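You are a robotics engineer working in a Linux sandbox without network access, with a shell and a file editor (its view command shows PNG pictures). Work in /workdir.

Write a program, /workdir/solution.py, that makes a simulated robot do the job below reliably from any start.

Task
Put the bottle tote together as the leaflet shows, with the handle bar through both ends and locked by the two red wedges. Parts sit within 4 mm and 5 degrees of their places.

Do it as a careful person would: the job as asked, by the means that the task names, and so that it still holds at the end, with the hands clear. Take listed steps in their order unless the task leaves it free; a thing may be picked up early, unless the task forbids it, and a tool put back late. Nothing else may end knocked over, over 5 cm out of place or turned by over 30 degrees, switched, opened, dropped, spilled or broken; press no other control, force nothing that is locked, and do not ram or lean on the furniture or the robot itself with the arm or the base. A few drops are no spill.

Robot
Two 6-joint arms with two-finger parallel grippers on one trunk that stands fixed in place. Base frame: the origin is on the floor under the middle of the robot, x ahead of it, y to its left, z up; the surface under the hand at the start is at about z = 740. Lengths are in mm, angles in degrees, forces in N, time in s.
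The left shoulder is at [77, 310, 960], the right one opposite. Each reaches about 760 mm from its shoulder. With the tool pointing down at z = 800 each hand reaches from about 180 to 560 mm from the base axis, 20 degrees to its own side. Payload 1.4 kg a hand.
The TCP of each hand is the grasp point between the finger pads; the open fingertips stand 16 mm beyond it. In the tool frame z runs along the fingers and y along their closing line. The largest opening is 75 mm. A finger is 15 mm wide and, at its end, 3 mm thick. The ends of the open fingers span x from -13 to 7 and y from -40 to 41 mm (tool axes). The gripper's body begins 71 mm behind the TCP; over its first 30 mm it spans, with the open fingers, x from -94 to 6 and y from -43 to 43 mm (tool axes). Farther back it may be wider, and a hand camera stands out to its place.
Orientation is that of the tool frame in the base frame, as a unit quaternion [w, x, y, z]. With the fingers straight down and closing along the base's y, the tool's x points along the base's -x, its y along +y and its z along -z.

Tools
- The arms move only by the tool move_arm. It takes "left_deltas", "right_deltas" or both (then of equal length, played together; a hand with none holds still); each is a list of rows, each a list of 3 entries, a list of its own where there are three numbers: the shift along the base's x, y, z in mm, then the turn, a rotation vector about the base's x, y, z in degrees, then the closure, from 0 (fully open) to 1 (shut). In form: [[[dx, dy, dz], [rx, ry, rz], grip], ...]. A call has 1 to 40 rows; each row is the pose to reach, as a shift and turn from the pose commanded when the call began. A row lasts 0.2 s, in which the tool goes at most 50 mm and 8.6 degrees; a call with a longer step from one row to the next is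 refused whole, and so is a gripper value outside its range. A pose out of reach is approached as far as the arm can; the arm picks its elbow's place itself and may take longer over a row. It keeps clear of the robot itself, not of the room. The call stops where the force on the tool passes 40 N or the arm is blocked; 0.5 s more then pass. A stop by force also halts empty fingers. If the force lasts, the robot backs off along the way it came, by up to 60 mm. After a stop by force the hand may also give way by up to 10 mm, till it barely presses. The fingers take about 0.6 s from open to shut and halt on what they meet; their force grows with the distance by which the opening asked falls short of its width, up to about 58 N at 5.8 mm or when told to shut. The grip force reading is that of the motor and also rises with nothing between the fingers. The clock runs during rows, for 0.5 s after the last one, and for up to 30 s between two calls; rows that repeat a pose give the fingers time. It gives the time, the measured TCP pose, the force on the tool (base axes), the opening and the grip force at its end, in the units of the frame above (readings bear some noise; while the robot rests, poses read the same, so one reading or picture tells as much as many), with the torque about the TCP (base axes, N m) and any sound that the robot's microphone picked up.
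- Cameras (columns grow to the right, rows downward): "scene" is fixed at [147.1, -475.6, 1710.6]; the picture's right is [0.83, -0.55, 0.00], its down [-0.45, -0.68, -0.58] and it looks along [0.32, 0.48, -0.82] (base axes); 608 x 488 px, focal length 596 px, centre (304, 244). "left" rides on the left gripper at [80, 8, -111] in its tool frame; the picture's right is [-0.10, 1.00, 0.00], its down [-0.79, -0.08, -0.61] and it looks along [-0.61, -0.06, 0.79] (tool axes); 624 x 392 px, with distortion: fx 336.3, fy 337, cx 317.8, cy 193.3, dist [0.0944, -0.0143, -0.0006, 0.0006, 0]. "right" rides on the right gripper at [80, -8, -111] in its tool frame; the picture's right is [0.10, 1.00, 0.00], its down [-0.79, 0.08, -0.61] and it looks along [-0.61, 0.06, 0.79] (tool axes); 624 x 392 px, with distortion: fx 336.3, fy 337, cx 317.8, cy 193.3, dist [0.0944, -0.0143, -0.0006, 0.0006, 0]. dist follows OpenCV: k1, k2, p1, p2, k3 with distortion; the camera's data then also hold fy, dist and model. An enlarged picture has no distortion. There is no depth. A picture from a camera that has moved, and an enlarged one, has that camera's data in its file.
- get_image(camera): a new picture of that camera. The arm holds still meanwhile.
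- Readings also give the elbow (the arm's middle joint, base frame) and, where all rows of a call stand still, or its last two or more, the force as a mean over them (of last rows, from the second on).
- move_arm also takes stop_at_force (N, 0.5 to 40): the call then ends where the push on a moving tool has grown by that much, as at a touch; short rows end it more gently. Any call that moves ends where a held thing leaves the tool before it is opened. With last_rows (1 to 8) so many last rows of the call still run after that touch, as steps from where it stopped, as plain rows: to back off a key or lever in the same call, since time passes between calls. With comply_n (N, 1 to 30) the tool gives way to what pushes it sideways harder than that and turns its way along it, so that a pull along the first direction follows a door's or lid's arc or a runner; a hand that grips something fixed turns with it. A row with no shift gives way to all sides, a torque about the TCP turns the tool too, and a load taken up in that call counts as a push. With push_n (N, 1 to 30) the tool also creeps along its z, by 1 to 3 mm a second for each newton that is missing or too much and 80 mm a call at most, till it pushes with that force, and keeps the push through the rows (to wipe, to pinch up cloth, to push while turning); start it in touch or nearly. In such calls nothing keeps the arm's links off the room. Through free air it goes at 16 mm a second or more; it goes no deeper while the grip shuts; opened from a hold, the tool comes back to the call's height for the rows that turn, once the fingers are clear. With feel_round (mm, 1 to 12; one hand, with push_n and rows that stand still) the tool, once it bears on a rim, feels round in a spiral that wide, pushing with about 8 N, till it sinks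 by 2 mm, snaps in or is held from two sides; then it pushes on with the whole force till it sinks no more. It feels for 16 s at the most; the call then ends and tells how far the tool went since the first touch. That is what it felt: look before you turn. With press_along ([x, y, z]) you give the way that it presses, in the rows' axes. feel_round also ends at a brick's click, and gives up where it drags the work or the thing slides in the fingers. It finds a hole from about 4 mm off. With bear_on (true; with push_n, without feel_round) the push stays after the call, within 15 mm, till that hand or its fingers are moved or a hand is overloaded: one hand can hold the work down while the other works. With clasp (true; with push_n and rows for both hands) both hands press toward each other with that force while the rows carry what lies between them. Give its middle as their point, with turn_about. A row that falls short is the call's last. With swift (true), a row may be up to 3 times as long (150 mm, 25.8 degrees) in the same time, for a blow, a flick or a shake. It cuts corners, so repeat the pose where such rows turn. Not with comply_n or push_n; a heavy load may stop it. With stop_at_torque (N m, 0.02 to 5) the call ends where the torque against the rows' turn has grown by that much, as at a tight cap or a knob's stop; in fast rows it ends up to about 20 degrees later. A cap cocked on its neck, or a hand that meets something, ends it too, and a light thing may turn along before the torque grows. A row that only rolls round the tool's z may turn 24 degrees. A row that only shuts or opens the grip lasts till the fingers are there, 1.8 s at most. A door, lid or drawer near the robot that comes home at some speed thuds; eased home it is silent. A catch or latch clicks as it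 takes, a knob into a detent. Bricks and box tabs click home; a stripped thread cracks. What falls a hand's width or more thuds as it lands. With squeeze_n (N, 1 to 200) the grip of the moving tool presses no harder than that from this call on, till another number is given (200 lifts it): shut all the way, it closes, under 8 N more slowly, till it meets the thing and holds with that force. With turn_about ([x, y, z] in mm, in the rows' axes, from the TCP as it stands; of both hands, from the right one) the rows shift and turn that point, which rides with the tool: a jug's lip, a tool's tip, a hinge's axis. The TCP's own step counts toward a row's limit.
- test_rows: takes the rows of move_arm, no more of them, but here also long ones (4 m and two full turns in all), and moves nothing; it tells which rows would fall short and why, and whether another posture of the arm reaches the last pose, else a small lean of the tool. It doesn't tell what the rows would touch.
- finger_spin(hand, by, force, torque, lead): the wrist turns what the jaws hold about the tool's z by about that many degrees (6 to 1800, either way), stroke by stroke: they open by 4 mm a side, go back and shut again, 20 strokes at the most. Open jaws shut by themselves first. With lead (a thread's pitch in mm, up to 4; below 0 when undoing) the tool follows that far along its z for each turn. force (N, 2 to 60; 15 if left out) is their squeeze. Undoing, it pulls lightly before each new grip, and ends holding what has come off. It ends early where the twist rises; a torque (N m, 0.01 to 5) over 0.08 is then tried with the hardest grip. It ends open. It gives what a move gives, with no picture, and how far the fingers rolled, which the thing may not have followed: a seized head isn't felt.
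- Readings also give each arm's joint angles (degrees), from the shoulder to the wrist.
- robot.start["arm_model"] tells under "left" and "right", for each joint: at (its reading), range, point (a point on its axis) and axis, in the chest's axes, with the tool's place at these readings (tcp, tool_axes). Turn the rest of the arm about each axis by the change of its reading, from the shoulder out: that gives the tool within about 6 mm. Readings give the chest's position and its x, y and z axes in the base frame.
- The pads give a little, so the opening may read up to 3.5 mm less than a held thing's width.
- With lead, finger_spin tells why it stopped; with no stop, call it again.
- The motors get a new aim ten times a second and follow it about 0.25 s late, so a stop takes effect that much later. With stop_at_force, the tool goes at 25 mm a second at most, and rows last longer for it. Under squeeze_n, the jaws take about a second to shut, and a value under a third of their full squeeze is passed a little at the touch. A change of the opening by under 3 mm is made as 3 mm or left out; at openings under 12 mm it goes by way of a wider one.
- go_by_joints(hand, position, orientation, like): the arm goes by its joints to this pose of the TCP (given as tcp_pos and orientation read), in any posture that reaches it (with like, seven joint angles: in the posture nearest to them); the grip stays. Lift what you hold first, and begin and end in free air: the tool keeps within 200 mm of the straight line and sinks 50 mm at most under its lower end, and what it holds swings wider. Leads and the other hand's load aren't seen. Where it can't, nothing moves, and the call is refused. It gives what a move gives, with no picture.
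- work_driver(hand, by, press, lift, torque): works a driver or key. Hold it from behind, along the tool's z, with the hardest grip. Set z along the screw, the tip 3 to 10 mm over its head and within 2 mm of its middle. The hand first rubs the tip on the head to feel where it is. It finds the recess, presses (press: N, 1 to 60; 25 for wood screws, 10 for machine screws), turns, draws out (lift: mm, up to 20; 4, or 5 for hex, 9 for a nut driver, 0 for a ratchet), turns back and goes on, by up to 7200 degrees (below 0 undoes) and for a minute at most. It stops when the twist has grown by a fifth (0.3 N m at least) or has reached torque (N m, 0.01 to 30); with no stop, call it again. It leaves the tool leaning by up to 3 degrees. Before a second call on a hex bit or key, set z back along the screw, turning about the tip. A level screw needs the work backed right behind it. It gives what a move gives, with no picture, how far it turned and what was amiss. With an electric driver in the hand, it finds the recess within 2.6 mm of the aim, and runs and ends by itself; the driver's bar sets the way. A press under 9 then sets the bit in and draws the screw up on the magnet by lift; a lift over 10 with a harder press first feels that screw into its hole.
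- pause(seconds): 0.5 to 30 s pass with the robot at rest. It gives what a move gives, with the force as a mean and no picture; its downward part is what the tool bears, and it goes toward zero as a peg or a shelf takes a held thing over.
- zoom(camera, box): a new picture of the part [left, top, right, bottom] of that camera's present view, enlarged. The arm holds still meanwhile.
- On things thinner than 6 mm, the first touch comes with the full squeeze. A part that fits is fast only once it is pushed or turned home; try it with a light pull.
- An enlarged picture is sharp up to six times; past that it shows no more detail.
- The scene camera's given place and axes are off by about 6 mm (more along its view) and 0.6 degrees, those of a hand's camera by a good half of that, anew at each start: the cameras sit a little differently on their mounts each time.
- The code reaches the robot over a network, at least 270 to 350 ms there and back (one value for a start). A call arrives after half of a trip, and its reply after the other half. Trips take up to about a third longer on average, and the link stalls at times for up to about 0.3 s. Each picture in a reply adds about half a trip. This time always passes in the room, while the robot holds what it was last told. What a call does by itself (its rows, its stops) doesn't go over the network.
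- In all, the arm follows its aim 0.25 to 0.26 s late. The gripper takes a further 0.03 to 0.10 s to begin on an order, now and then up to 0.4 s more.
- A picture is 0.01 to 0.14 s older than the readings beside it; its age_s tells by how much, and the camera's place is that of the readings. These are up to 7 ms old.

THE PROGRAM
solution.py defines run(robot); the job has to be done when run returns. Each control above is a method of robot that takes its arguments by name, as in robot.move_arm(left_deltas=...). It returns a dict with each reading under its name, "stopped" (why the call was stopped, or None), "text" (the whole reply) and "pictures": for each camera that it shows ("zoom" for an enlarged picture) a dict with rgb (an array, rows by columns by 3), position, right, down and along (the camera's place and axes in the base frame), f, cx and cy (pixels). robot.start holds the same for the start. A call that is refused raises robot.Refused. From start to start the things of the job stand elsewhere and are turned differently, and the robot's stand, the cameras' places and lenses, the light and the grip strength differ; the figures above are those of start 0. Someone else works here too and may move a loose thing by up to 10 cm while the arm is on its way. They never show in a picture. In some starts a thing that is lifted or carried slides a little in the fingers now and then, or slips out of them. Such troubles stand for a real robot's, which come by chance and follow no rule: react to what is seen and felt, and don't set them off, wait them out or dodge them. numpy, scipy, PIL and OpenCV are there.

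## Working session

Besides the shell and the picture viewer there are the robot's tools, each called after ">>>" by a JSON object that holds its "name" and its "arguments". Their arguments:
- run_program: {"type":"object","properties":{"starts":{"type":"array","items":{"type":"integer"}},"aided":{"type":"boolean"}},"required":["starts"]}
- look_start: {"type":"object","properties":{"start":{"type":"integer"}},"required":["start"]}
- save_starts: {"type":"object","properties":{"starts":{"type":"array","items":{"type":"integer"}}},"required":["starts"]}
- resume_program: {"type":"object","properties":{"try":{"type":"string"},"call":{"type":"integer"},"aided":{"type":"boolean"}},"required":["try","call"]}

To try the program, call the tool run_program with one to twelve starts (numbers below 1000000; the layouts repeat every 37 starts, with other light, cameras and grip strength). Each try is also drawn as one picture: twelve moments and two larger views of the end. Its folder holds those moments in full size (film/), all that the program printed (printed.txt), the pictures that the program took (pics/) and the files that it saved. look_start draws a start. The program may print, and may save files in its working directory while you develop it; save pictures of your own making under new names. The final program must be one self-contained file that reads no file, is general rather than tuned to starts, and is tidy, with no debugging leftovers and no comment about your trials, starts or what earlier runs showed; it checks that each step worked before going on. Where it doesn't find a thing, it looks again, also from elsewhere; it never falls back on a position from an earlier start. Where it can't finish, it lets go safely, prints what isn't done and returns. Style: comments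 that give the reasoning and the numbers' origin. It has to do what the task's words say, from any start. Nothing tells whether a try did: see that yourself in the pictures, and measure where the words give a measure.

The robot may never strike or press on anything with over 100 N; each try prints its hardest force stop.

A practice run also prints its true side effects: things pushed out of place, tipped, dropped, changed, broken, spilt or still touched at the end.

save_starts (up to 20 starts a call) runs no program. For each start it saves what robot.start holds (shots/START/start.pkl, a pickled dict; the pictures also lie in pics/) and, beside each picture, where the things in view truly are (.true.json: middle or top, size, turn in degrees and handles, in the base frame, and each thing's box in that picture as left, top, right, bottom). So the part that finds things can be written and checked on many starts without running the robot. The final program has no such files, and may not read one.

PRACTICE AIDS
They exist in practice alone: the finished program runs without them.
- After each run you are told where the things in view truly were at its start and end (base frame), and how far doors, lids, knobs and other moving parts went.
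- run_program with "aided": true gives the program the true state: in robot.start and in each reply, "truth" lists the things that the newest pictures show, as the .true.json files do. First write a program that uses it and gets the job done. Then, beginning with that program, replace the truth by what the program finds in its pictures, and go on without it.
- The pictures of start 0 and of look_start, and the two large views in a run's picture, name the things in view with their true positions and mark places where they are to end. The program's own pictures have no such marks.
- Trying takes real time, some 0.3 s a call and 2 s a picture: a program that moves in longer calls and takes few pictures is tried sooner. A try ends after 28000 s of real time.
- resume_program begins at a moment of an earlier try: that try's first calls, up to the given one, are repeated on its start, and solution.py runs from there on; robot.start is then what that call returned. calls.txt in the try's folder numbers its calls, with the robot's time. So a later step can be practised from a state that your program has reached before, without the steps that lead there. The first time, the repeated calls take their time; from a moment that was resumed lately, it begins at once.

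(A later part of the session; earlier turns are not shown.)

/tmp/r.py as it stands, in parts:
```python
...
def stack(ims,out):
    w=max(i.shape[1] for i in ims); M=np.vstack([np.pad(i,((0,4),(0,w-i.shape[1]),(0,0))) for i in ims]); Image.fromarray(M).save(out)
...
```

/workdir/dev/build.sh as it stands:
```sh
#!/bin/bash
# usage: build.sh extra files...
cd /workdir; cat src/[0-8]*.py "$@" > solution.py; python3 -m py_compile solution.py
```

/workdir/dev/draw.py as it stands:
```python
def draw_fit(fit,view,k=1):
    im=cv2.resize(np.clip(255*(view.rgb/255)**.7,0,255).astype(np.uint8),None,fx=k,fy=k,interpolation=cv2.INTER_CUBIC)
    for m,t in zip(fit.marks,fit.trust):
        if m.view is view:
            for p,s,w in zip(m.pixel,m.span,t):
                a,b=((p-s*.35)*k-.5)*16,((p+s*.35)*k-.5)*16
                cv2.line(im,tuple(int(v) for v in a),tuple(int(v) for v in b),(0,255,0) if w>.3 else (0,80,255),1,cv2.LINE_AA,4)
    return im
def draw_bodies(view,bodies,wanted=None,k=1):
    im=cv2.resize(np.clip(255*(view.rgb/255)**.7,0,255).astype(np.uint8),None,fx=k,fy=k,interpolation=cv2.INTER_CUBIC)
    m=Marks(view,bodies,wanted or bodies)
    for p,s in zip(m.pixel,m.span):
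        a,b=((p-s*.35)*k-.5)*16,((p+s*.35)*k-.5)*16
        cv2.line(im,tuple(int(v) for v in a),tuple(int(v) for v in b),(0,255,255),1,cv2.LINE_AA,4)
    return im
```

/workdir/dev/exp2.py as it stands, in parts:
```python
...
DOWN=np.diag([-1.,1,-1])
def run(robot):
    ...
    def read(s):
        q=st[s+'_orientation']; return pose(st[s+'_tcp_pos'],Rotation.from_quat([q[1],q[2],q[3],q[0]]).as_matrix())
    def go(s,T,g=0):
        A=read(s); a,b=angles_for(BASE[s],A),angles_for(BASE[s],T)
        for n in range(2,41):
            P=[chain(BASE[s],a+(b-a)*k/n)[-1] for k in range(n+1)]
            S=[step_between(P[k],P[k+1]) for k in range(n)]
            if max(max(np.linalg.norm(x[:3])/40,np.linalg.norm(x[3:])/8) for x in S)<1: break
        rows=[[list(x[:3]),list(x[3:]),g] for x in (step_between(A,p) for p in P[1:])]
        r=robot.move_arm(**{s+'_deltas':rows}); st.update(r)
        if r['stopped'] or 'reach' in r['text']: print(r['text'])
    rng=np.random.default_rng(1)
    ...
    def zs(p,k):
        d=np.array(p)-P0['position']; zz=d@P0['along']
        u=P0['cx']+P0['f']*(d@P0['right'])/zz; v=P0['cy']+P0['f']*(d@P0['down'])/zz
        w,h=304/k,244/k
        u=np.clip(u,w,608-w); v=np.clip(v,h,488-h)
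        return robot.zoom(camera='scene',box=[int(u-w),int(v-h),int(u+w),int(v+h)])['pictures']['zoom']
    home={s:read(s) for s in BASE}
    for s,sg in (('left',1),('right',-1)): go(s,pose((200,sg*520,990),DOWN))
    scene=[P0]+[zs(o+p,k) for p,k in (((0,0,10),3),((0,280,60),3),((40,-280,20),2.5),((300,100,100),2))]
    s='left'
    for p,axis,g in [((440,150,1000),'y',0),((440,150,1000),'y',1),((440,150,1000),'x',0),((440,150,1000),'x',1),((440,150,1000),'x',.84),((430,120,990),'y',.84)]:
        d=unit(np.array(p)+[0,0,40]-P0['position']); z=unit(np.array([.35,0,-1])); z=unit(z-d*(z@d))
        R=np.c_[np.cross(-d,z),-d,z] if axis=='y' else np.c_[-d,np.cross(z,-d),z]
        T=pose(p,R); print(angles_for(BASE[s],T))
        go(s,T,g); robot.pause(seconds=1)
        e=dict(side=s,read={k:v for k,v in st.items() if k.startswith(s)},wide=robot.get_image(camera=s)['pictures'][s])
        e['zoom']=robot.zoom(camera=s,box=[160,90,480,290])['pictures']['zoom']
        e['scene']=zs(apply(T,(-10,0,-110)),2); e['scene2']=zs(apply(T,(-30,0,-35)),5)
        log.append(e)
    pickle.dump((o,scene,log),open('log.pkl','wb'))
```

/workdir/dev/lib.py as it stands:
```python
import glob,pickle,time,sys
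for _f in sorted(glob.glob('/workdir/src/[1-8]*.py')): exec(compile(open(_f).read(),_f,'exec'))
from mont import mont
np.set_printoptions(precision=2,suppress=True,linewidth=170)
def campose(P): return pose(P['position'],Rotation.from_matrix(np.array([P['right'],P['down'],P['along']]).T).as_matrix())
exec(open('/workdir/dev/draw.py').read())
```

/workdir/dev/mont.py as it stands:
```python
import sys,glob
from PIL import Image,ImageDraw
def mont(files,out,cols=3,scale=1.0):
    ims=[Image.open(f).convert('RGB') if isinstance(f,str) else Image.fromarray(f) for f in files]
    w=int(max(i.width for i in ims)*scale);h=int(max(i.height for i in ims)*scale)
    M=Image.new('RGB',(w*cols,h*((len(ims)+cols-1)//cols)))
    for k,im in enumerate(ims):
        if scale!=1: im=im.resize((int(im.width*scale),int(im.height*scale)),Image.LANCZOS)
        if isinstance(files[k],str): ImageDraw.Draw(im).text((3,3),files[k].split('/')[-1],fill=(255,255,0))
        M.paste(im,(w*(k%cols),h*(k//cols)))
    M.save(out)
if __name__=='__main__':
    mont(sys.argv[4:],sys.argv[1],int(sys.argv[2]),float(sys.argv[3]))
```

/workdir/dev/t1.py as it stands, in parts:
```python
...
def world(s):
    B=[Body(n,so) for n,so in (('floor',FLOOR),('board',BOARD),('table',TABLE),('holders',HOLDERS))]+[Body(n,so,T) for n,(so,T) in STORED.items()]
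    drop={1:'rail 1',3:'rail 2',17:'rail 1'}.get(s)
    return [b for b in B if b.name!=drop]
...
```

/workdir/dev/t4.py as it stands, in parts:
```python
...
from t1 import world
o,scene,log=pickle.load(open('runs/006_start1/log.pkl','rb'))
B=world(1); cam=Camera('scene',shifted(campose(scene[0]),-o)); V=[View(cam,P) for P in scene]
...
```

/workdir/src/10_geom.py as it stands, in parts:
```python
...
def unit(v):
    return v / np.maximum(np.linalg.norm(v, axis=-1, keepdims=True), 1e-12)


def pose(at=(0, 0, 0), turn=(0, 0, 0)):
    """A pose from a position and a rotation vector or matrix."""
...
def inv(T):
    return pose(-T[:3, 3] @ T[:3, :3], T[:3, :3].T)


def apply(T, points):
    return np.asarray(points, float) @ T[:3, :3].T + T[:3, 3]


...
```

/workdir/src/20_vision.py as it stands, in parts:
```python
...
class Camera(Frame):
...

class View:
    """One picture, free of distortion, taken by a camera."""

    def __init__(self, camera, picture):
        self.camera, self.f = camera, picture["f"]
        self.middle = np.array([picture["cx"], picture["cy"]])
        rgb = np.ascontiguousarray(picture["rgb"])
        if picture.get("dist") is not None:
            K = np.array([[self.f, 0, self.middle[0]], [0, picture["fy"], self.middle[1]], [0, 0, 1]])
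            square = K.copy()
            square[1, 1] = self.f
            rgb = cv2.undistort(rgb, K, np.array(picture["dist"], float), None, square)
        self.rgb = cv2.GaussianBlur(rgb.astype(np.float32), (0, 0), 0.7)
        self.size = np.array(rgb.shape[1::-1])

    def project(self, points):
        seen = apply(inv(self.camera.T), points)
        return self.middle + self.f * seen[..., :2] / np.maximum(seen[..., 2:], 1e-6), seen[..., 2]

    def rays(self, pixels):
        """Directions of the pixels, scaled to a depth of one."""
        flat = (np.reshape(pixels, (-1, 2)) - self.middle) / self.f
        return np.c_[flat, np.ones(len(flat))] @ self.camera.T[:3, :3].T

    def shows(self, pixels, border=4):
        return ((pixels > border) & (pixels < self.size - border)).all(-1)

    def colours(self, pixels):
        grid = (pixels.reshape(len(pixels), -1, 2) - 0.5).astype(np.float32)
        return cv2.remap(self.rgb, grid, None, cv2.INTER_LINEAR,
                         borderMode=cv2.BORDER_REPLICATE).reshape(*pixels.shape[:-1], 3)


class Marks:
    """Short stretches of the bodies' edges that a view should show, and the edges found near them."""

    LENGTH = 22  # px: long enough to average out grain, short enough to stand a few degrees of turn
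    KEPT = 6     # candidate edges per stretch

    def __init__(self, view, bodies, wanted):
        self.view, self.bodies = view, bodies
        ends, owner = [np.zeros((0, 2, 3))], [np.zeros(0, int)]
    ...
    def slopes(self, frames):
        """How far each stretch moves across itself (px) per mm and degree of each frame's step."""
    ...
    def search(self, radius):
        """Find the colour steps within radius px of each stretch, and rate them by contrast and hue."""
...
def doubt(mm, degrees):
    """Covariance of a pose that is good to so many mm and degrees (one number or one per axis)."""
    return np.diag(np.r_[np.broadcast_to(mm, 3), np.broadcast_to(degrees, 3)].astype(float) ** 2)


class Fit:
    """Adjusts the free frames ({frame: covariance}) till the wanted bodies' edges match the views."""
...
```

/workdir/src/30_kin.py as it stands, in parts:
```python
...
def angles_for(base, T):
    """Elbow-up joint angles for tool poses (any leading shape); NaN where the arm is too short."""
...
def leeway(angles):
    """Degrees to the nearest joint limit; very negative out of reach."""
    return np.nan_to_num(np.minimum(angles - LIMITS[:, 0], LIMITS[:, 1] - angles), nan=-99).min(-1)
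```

View /tmp/a.png

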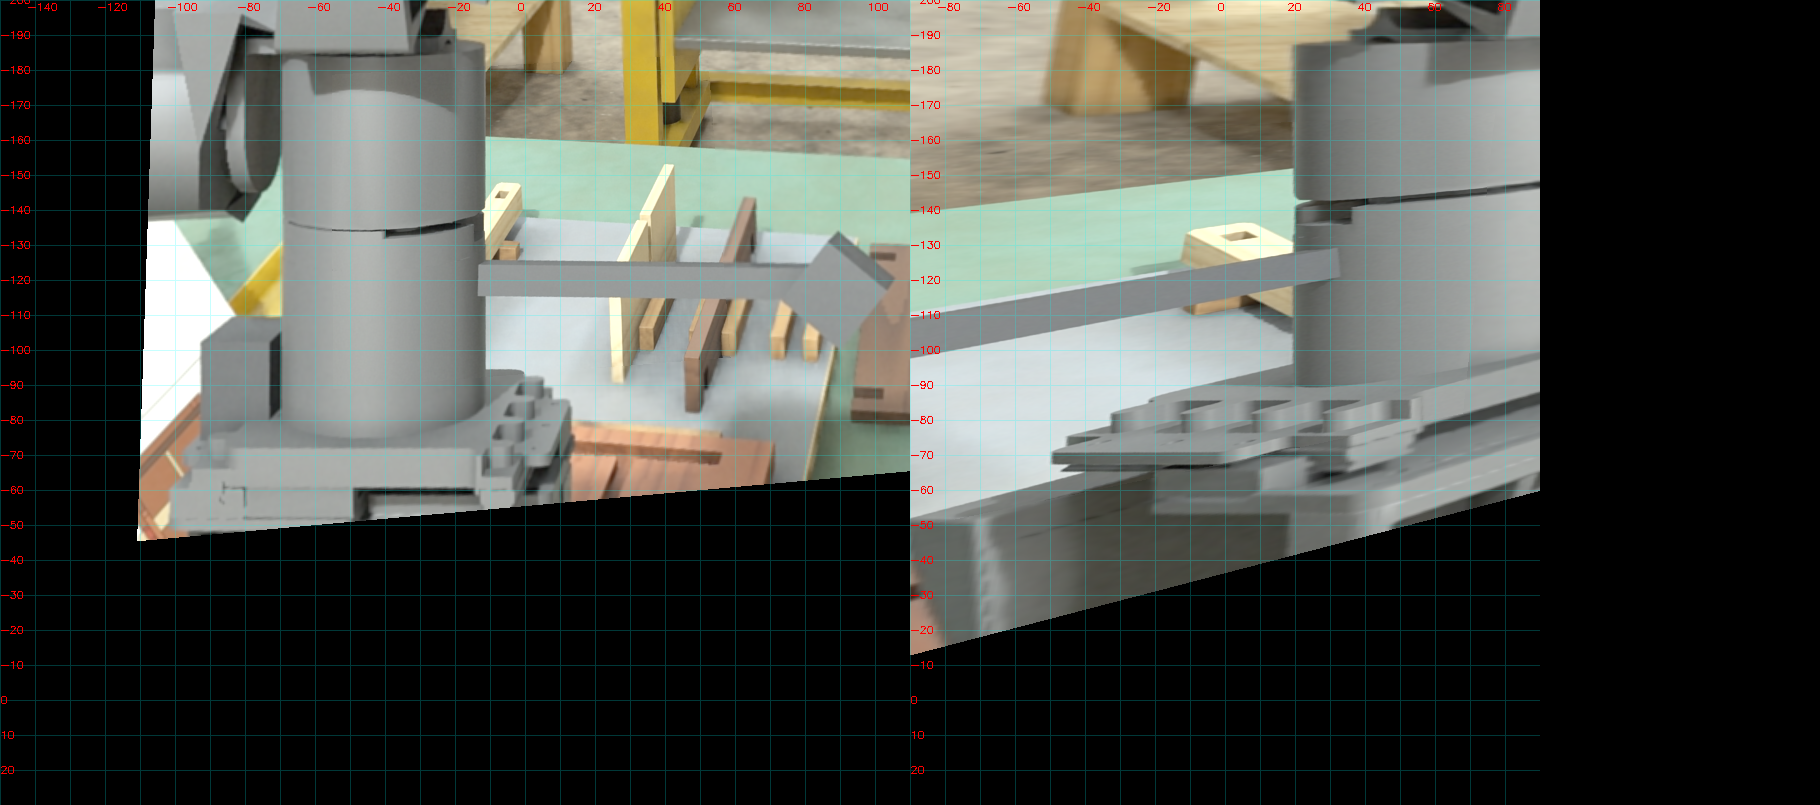

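View /tmp/b.png

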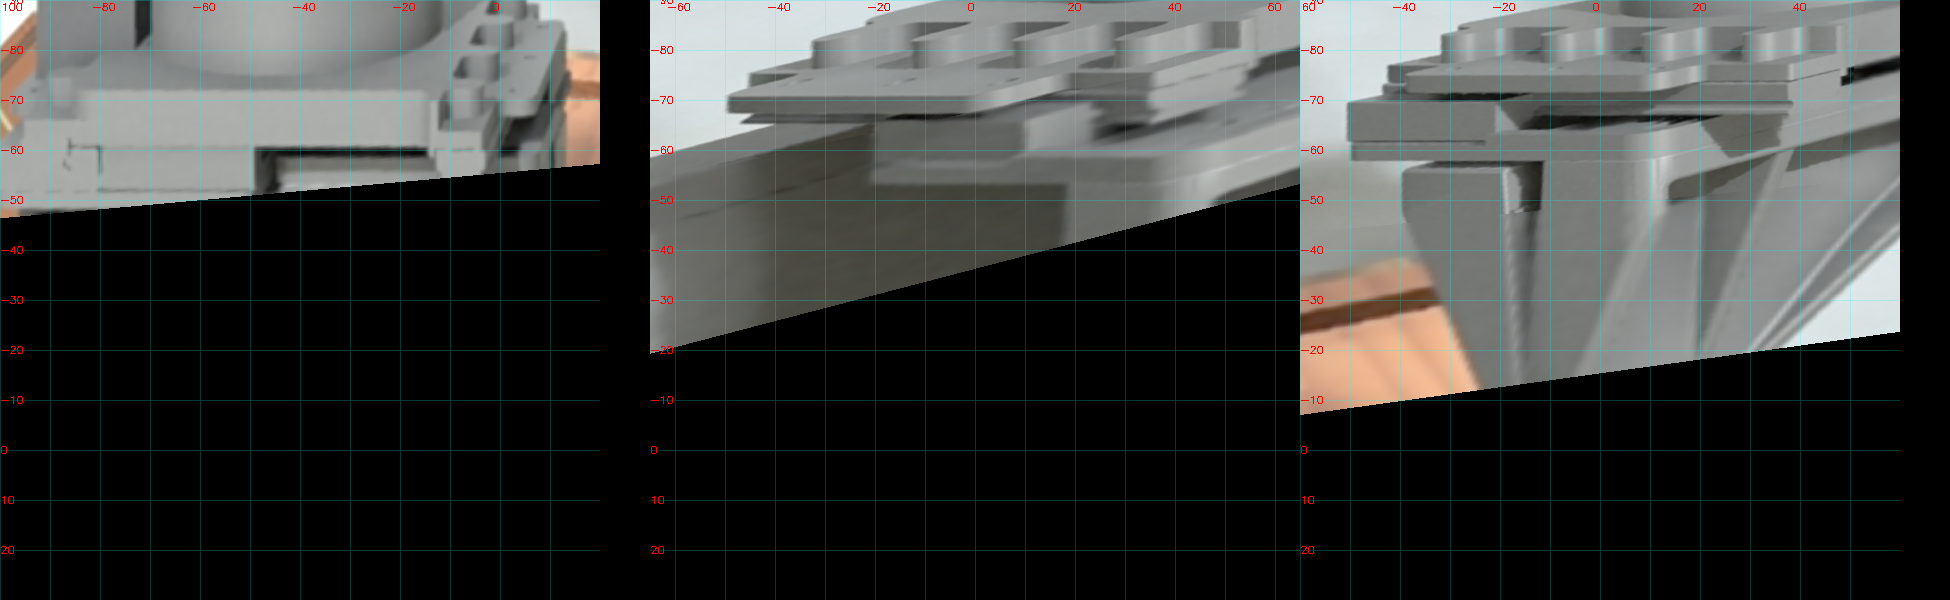

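```bash
cd /workdir; python3 - <<'EOF'
s=open('dev/exp2.py').read()
a=s.index("    for p,axis,g in"); b=s.index("        go(s,T,g); robot.pause")
s=s[:a]+'''    for axis,g in [('y',0),('y',1),('x',0),('x',1),('x',.84),('-x',.5)]:
        C=[]
        for p in [(x,y,z) for x in (330,380,430,480) for y in (0,50,100,150) for z in (900,940)]:
          for lean in (0,.2,.4,.6,.9,1.3):
            d=unit(np.array(p)+[0,0,30]-P0['position']); z=unit(np.array([lean,0,-1])); z=unit(z-d*(z@d))
            R=np.c_[np.cross(-d,z),-d,z] if axis=='y' else np.c_[-d,np.cross(z,-d),z] if axis=='x' else np.c_[d,np.cross(z,d),z]
            T=pose(p,R)
            if axis=='x' and p[1]>60: continue
            C.append((min(leeway(angles_for(BASE[s],T)),6)-lean-(p[1]>110)*5,len(C),T))
        T=max(C)[2]
        if leeway(angles_for(BASE[s],T))<2: print('no',axis); continue
        if not log: go(s,pose((300,100,970),DOWN))
'''+s[b:].replace("e['scene']=zs(apply(T,(-10,0,-110)),2); e['scene2']=zs(apply(T,(-30,0,-35)),5)","e['scene']=zs(apply(T,(-10,0,-110)),2); e['scene2']=zs(apply(T,(-30,0,-35)),4)")
s=s.replace("print(r['text'])","print('short')")
open('dev/exp2.py','w').write(s)
EOF
dev/build.sh dev/exp2.py
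```

```text
(no output)
```

>>> {"name": "run_program", "arguments": {"starts": [1], "aided": true}}

```text
start 1: the program ran to its end; ended at 50 s after 43 calls; force stops 0; side effects: none; picture: runs/007_start1/film.png
truly, at the start (base frame, mm): tote end middle [460.0, 320.0, 849.0], turned 0.0 degrees; tote end middle [460.0, 255.0, 849.0], turned 0.0 degrees; long divider middle [505.0, -280.0, 793.0], turned -90.0 degrees; short divider middle [450.0, 190.0, 789.0], turned 0.0 degrees; side rail middle [337.0, -307.0, 745.0], turned 92.0 degrees; side rail middle [450.0, -280.0, 775.0], turned -90.0 degrees; handle bar middle [640.0, -280.0, 778.0], turned -90.0 degrees; tusk wedge middle [405.0, 385.0, 790.0], turned 0.0 degrees; tusk wedge middle [475.0, 385.0, 790.0], turned 0.0 degrees; tote floor middle [475.0, 0.0, 764.0], turned -90.0 degrees; tote board middle [520.0, 0.0, 764.0], turned -90.0 degrees
truly, at the end (base frame, mm): tote end middle [460.0, 320.0, 849.0], turned 0.0 degrees; tote end middle [460.0, 255.0, 849.0], turned 0.0 degrees; long divider middle [505.0, -280.0, 793.0], turned -90.0 degrees; short divider middle [450.0, 190.0, 789.0], turned 0.0 degrees; side rail middle [337.0, -307.0, 745.0], turned 92.0 degrees; side rail middle [450.0, -280.0, 775.0], turned -90.0 degrees; handle bar middle [640.0, -280.0, 778.0], turned -90.0 degrees; tusk wedge middle [405.0, 385.0, 790.0], turned 0.0 degrees; tusk wedge middle [475.0, 385.0, 790.0], turned 0.0 degrees; tote floor middle [475.0, 0.0, 764.0], turned -90.0 degrees; tote board middle [520.0, 0.0, 764.0], turned -90.0 degrees; tote leaflet middle [786.0, 88.0, 873.0], turned -93.0 degrees
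```

```bash
cd /workdir; sed -i 's/006_start1/007_start1/' dev/t4.py; python3 dev/t4.py
```

```text
(256, np.float64(0.7734138972809668)) [ 1.48  0.03 -0.73 -2.37 -0.29  2.07] 75.1 [-47.29 824.03 -47.34]
(269, np.float64(0.8276923076923077)) [ 1.21 -0.66 -0.84 -2.34 -0.32  1.98] 0.0 [-45.61 824.71 -44.27]
(138, np.float64(0.42073170731707316)) [-3.74 -0.24 -5.82 -1.61  0.17  2.66] 74.8 [883.84  60.4  -36.77]
(156, np.float64(0.48)) [-3.16 -0.36 -6.25 -1.59  0.15  2.88] 0.0 [886.55  54.74 -38.53]
(148, np.float64(0.4553846153846154)) [-3.9  -1.11 -6.45 -1.56  0.14  2.74] 11.9 [886.69  48.78 -37.61]
(116, np.float64(0.6987951807228916)) [-2.27  3.05  1.23 -2.13 -0.04 -0.14] 37.1 [-866.41  -42.07  -29.76]
```

View /tmp/b.png

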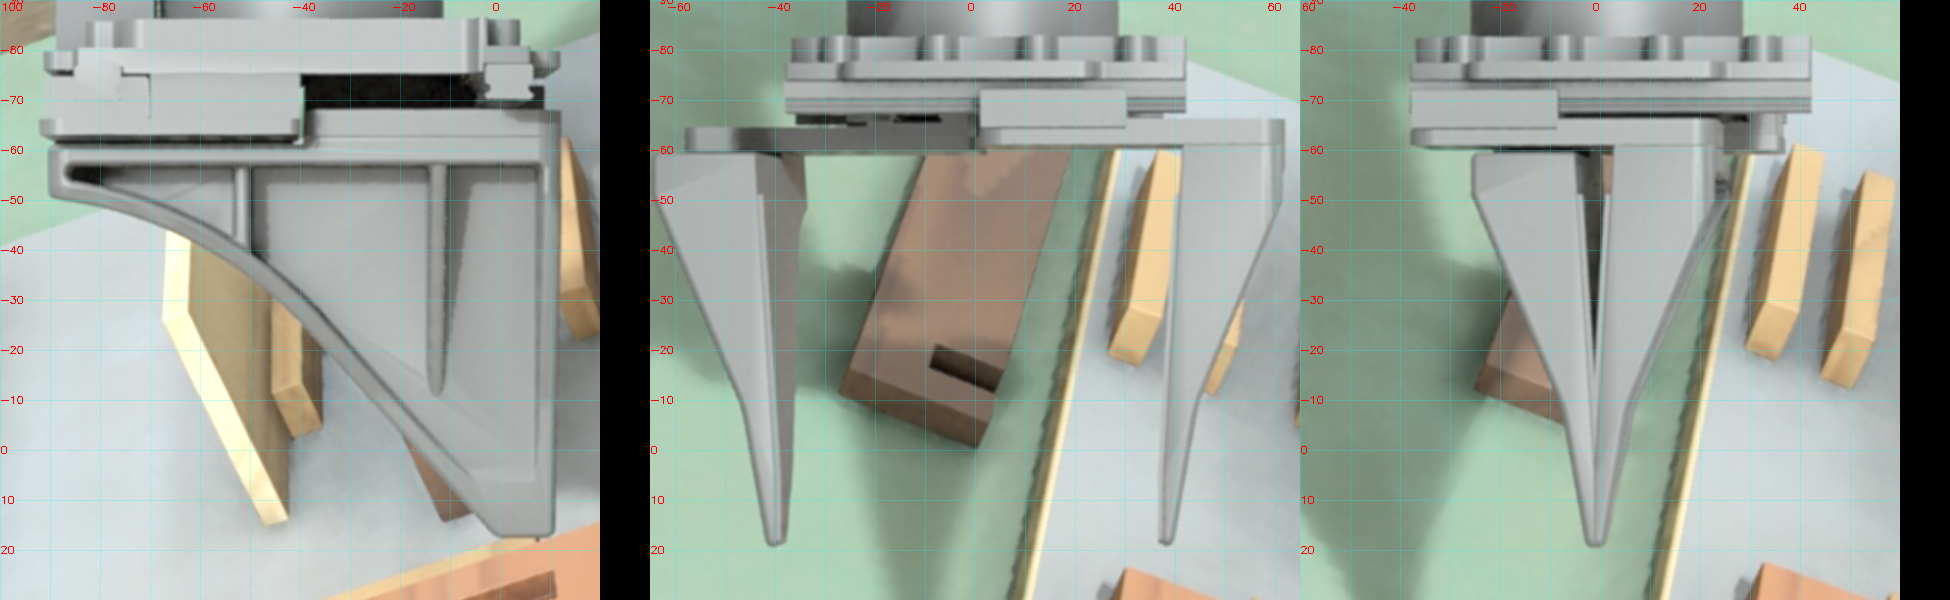

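```bash
cd /workdir; python3 - <<'EOF'
s=open('src/20_vision.py').read()
a=s.index('class View:'); b=s.index('class Marks:')
s=s[:a]+'''class View:
    """One picture of a camera.  Pixels are those of an ideal pinhole; the lens is undone on reading."""

    def __init__(self, camera, picture):
        self.camera, self.f, self.fy = camera, picture["f"], picture.get("fy", picture["f"])
        self.middle = np.array([picture["cx"], picture["cy"]])
        self.lens = picture.get("dist")
        self.rgb = cv2.GaussianBlur(picture["rgb"].astype(np.float32), (0, 0), 0.7)
        self.size = np.array(self.rgb.shape[1::-1])

    def project(self, points):
        seen = apply(inv(self.camera.T), points)
        return self.middle + self.f * seen[..., :2] / np.maximum(seen[..., 2:], 1e-6), seen[..., 2]

    def rays(self, pixels):
        """Directions of the pixels, scaled to a depth of one."""
        flat = (np.reshape(pixels, (-1, 2)) - self.middle) / self.f
        return np.c_[flat, np.ones(len(flat))] @ self.camera.T[:3, :3].T

    def raw(self, pixels):
        """Where the pixels lie in the picture as taken (OpenCV's lens model)."""
        if self.lens is None:
            return pixels
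        x, y = np.moveaxis(np.clip((pixels - self.middle) / self.f, -1.3, 1.3), -1, 0)
        k1, k2, p1, p2, k3 = self.lens[:5]
        r2 = x * x + y * y
        swell = 1 + r2 * (k1 + r2 * (k2 + r2 * k3))
        return self.middle + np.stack([self.f * (x * swell + 2 * p1 * x * y + p2 * (r2 + 2 * x * x)),
                                       self.fy * (y * swell + 2 * p2 * x * y + p1 * (r2 + 2 * y * y))], -1)

    def shows(self, pixels, border=4):
        raw = self.raw(pixels)
        return ((raw > border) & (raw < self.size - border)).all(-1)

    def colours(self, pixels):
        grid = (self.raw(pixels).reshape(len(pixels), -1, 2) - 0.5).astype(np.float32)
        return cv2.remap(self.rgb, grid, None, cv2.INTER_LINEAR,
                         borderMode=cv2.BORDER_REPLICATE).reshape(*pixels.shape[:-1], 3)


'''+s[b:]
open('src/20_vision.py','w').write(s)
EOF
cat > dev/dims.py <<'EOF'
# refine the model's dimensions: one unknown per (solid, axis, |coordinate|)
from lib import *
from t1 import world
import scipy.sparse as sp
D=pickle.load(open('dev/calib0.pkl','rb')); C1=pickle.load(open('dev/calib1.pkl','rb'))
names={id(v):k for k,v in globals().items() if isinstance(v,Solid)}
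sets=[]
for s,(R,t,pics) in D.items():
    cam=Camera('scene',C1[s]); sets.append((world(s),cam,[View(cam,P) for P in pics[1:]]))
H=pickle.load(open('dev/hand1.pkl','rb'))
for s,(o,camT,scene,rows) in H.items():
    for r in rows:
        if 'zoom' in r['e']:
            cam=Camera('h',r['T']@r['mount']); sets.append((world(s),cam,[View(cam,r['e']['zoom']),View(cam,r['e']['wide'])]))
keys={};rowsJ=[];pl=[];me=[];no=[];camJ=[];ci=[]
for n,(B,cam,V) in enumerate(sets):
    Fit(V,B,{cam:doubt(8,.7)},search=False)
    for v in V:
        m=Marks(v,B,B)
        if not len(m.owner): continue
        J=m.slopes([cam]); p,w=m.search(9); push=-J[:,:3]
        for i in range(len(p)):
            b=B[m.owner[i]]; q=apply(inv(b.T),m.point[i]); g=push[i]@b.T[:3,:3]; E=b.solid.edges
            d=E[:,1]-E[:,0]; t=np.clip(((q-E[:,0])*d).sum(1)/(d*d).sum(1),0,1); e=np.linalg.norm(E[:,0]+t[:,None]*d-q,axis=1).argmin()
            row={}
            for end,wt in ((0,1-t[e]),(1,t[e])):
                for ax in range(3):
                    if abs(d[e,ax])>.999*np.linalg.norm(d[e]): continue
                    val=E[e,end,ax]; sym=ax<2 and b.name not in('holders','board')
                    k=keys.setdefault((names[id(b.solid)],'xyz'[ax],round(abs(val) if sym else val,1)),len(keys)); row[k]=row.get(k,0)+wt*g[ax]*(np.sign(val) if sym else 1)
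            rowsJ.append(row)
        pl.append(p);me.append(w);no.append(np.hypot(.5,.15*m.scale));camJ.append(J);ci+=[n]*len(p)
pl,me,no,camJ=map(np.concatenate,(pl,me,no,camJ)); K=len(keys); A=sp.lil_matrix((len(pl),K+6*len(sets)))
for i,row in enumerate(rowsJ):
    for k,v in row.items(): A[i,k]=v
    A[i,K+6*ci[i]:K+6*ci[i]+6]=camJ[i]
A=A.tocsr(); sig=np.r_[[2. if k[0] in('HOLDERS','BOARD') else .5 for k in keys],[8,8,8,1,1,1]*len(sets)]
for k,i in keys.items():
    if k in(('FLOOR','x',85),('FLOOR','y',115),('FLOOR','z',18),('BOARD','y',420),('BOARD','y',-420),('END','x',85),('BAR','x',128),('RAIL','x',115)): sig[i]=.02
x=np.zeros(A.shape[1]); ar=np.arange(len(pl))
for c in (12,10,8,6,5,4,3,3,3):
    miss=(pl-(A@x)[:,None])/no[:,None]; tr=me/(me+.15)*np.maximum(1-miss**2/c**2,0)**2; b=tr.argmax(1); W=sp.diags(tr[ar,b]/no**2/10)
    Cv=np.linalg.inv((A.T@W@A).toarray()+np.diag(1/sig**2)); x=Cv@(A.T@W@pl[ar,b])
out={}
for k,i in sorted(keys.items()):
    if np.sqrt(Cv[i,i])<.3: out.setdefault(k[:2],[]).append('%g:%+.2f'%(k[2],x[i]))
for k,v in out.items(): print(*k,*v)
EOF
time python3 dev/dims.py; grep -h -o '{"name": "\(tote leaflet\|yellow[^"]*\)"[^}]*}' shots/*/pics/*.true.json | sort | uniq -c | head
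```

```text
BAR x 100:+0.44 113.5:+0.15 125:-0.64 128:+0.00
BAR y 4.2:-0.13 7:+0.07 10:-0.20
BAR z 0:+0.70 22:-0.02
BOARD x -105:+0.10 195:-0.21
BOARD y -420:+0.00 420:-0.01
BOARD z 0:-0.58
END x 11:-0.21 20:+0.12 28:-0.19 50:+0.11 55:-0.21 62.2:+0.03 73.8:+0.05 85:-0.03
END y 6:-0.35
END z 8:+0.63 68:-0.18 88:+0.06 150:+0.33 174:-0.06 179:+0.49 187:+0.31
FLOOR x 4.8:-0.09 55.8:-0.01 85:-0.05
FLOOR y 87.2:-0.02 100.8:-0.10 115:-0.04
FLOOR z 0:+0.64 10:-0.70 18:-0.00
HOLDERS x -101:+0.07 -96:+0.10 -95:-0.01 -86:-0.25 -74:+0.19 -70:+0.18 -64:-0.34 -60:+0.18 -50:+0.14 -41:+0.16 -31:-0.23 -19:+0.17 -9:-0.27 15:+0.18 20:-0.37 25:-0.26 30:-0.21 50:-0.28 101:-0.27 145:-1.70
HOLDERS y -356:-0.02 -344:-0.33 -325:+0.13 -235:-0.29 -216:+0.11 -204:-0.22 -131:+0.19 -116:-0.13 -60:+0.20 60:-0.09 116:+0.09 131:-0.16 175:+0.03 185:-0.26 195:-1.55 205:-0.03 238:+0.19 248:-0.32 262:+0.37 272:-0.02 303:+0.09 313:-0.42 327:+0.32 337:-0.03 367:+0.16 403:+0.13
HOLDERS z 0:+0.59 10:+2.00 12:-0.44 18:-0.35 33:-0.05
LONG x 4.8:-0.05 87:-0.41
LONG y 4:-0.22
LONG z 0:+0.03 76:-0.08
RAIL x 87.2:-0.18 100.8:+0.02 115:-0.02
RAIL y 5:-0.17
RAIL z 0:+0.12 40:+0.35
SHORT x 4.8:+0.01 61.5:-0.16
SHORT y 4:-0.28
SHORT z 0:+0.34 68:+0.07
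WEDGE x 7:+0.08 11:-0.21
WEDGE y 6:-0.38
WEDGE z 30:+0.21 60:+0.21 64:-0.09
real	0m20.530s
user	0m34.543s
sys	0m1.960s
```

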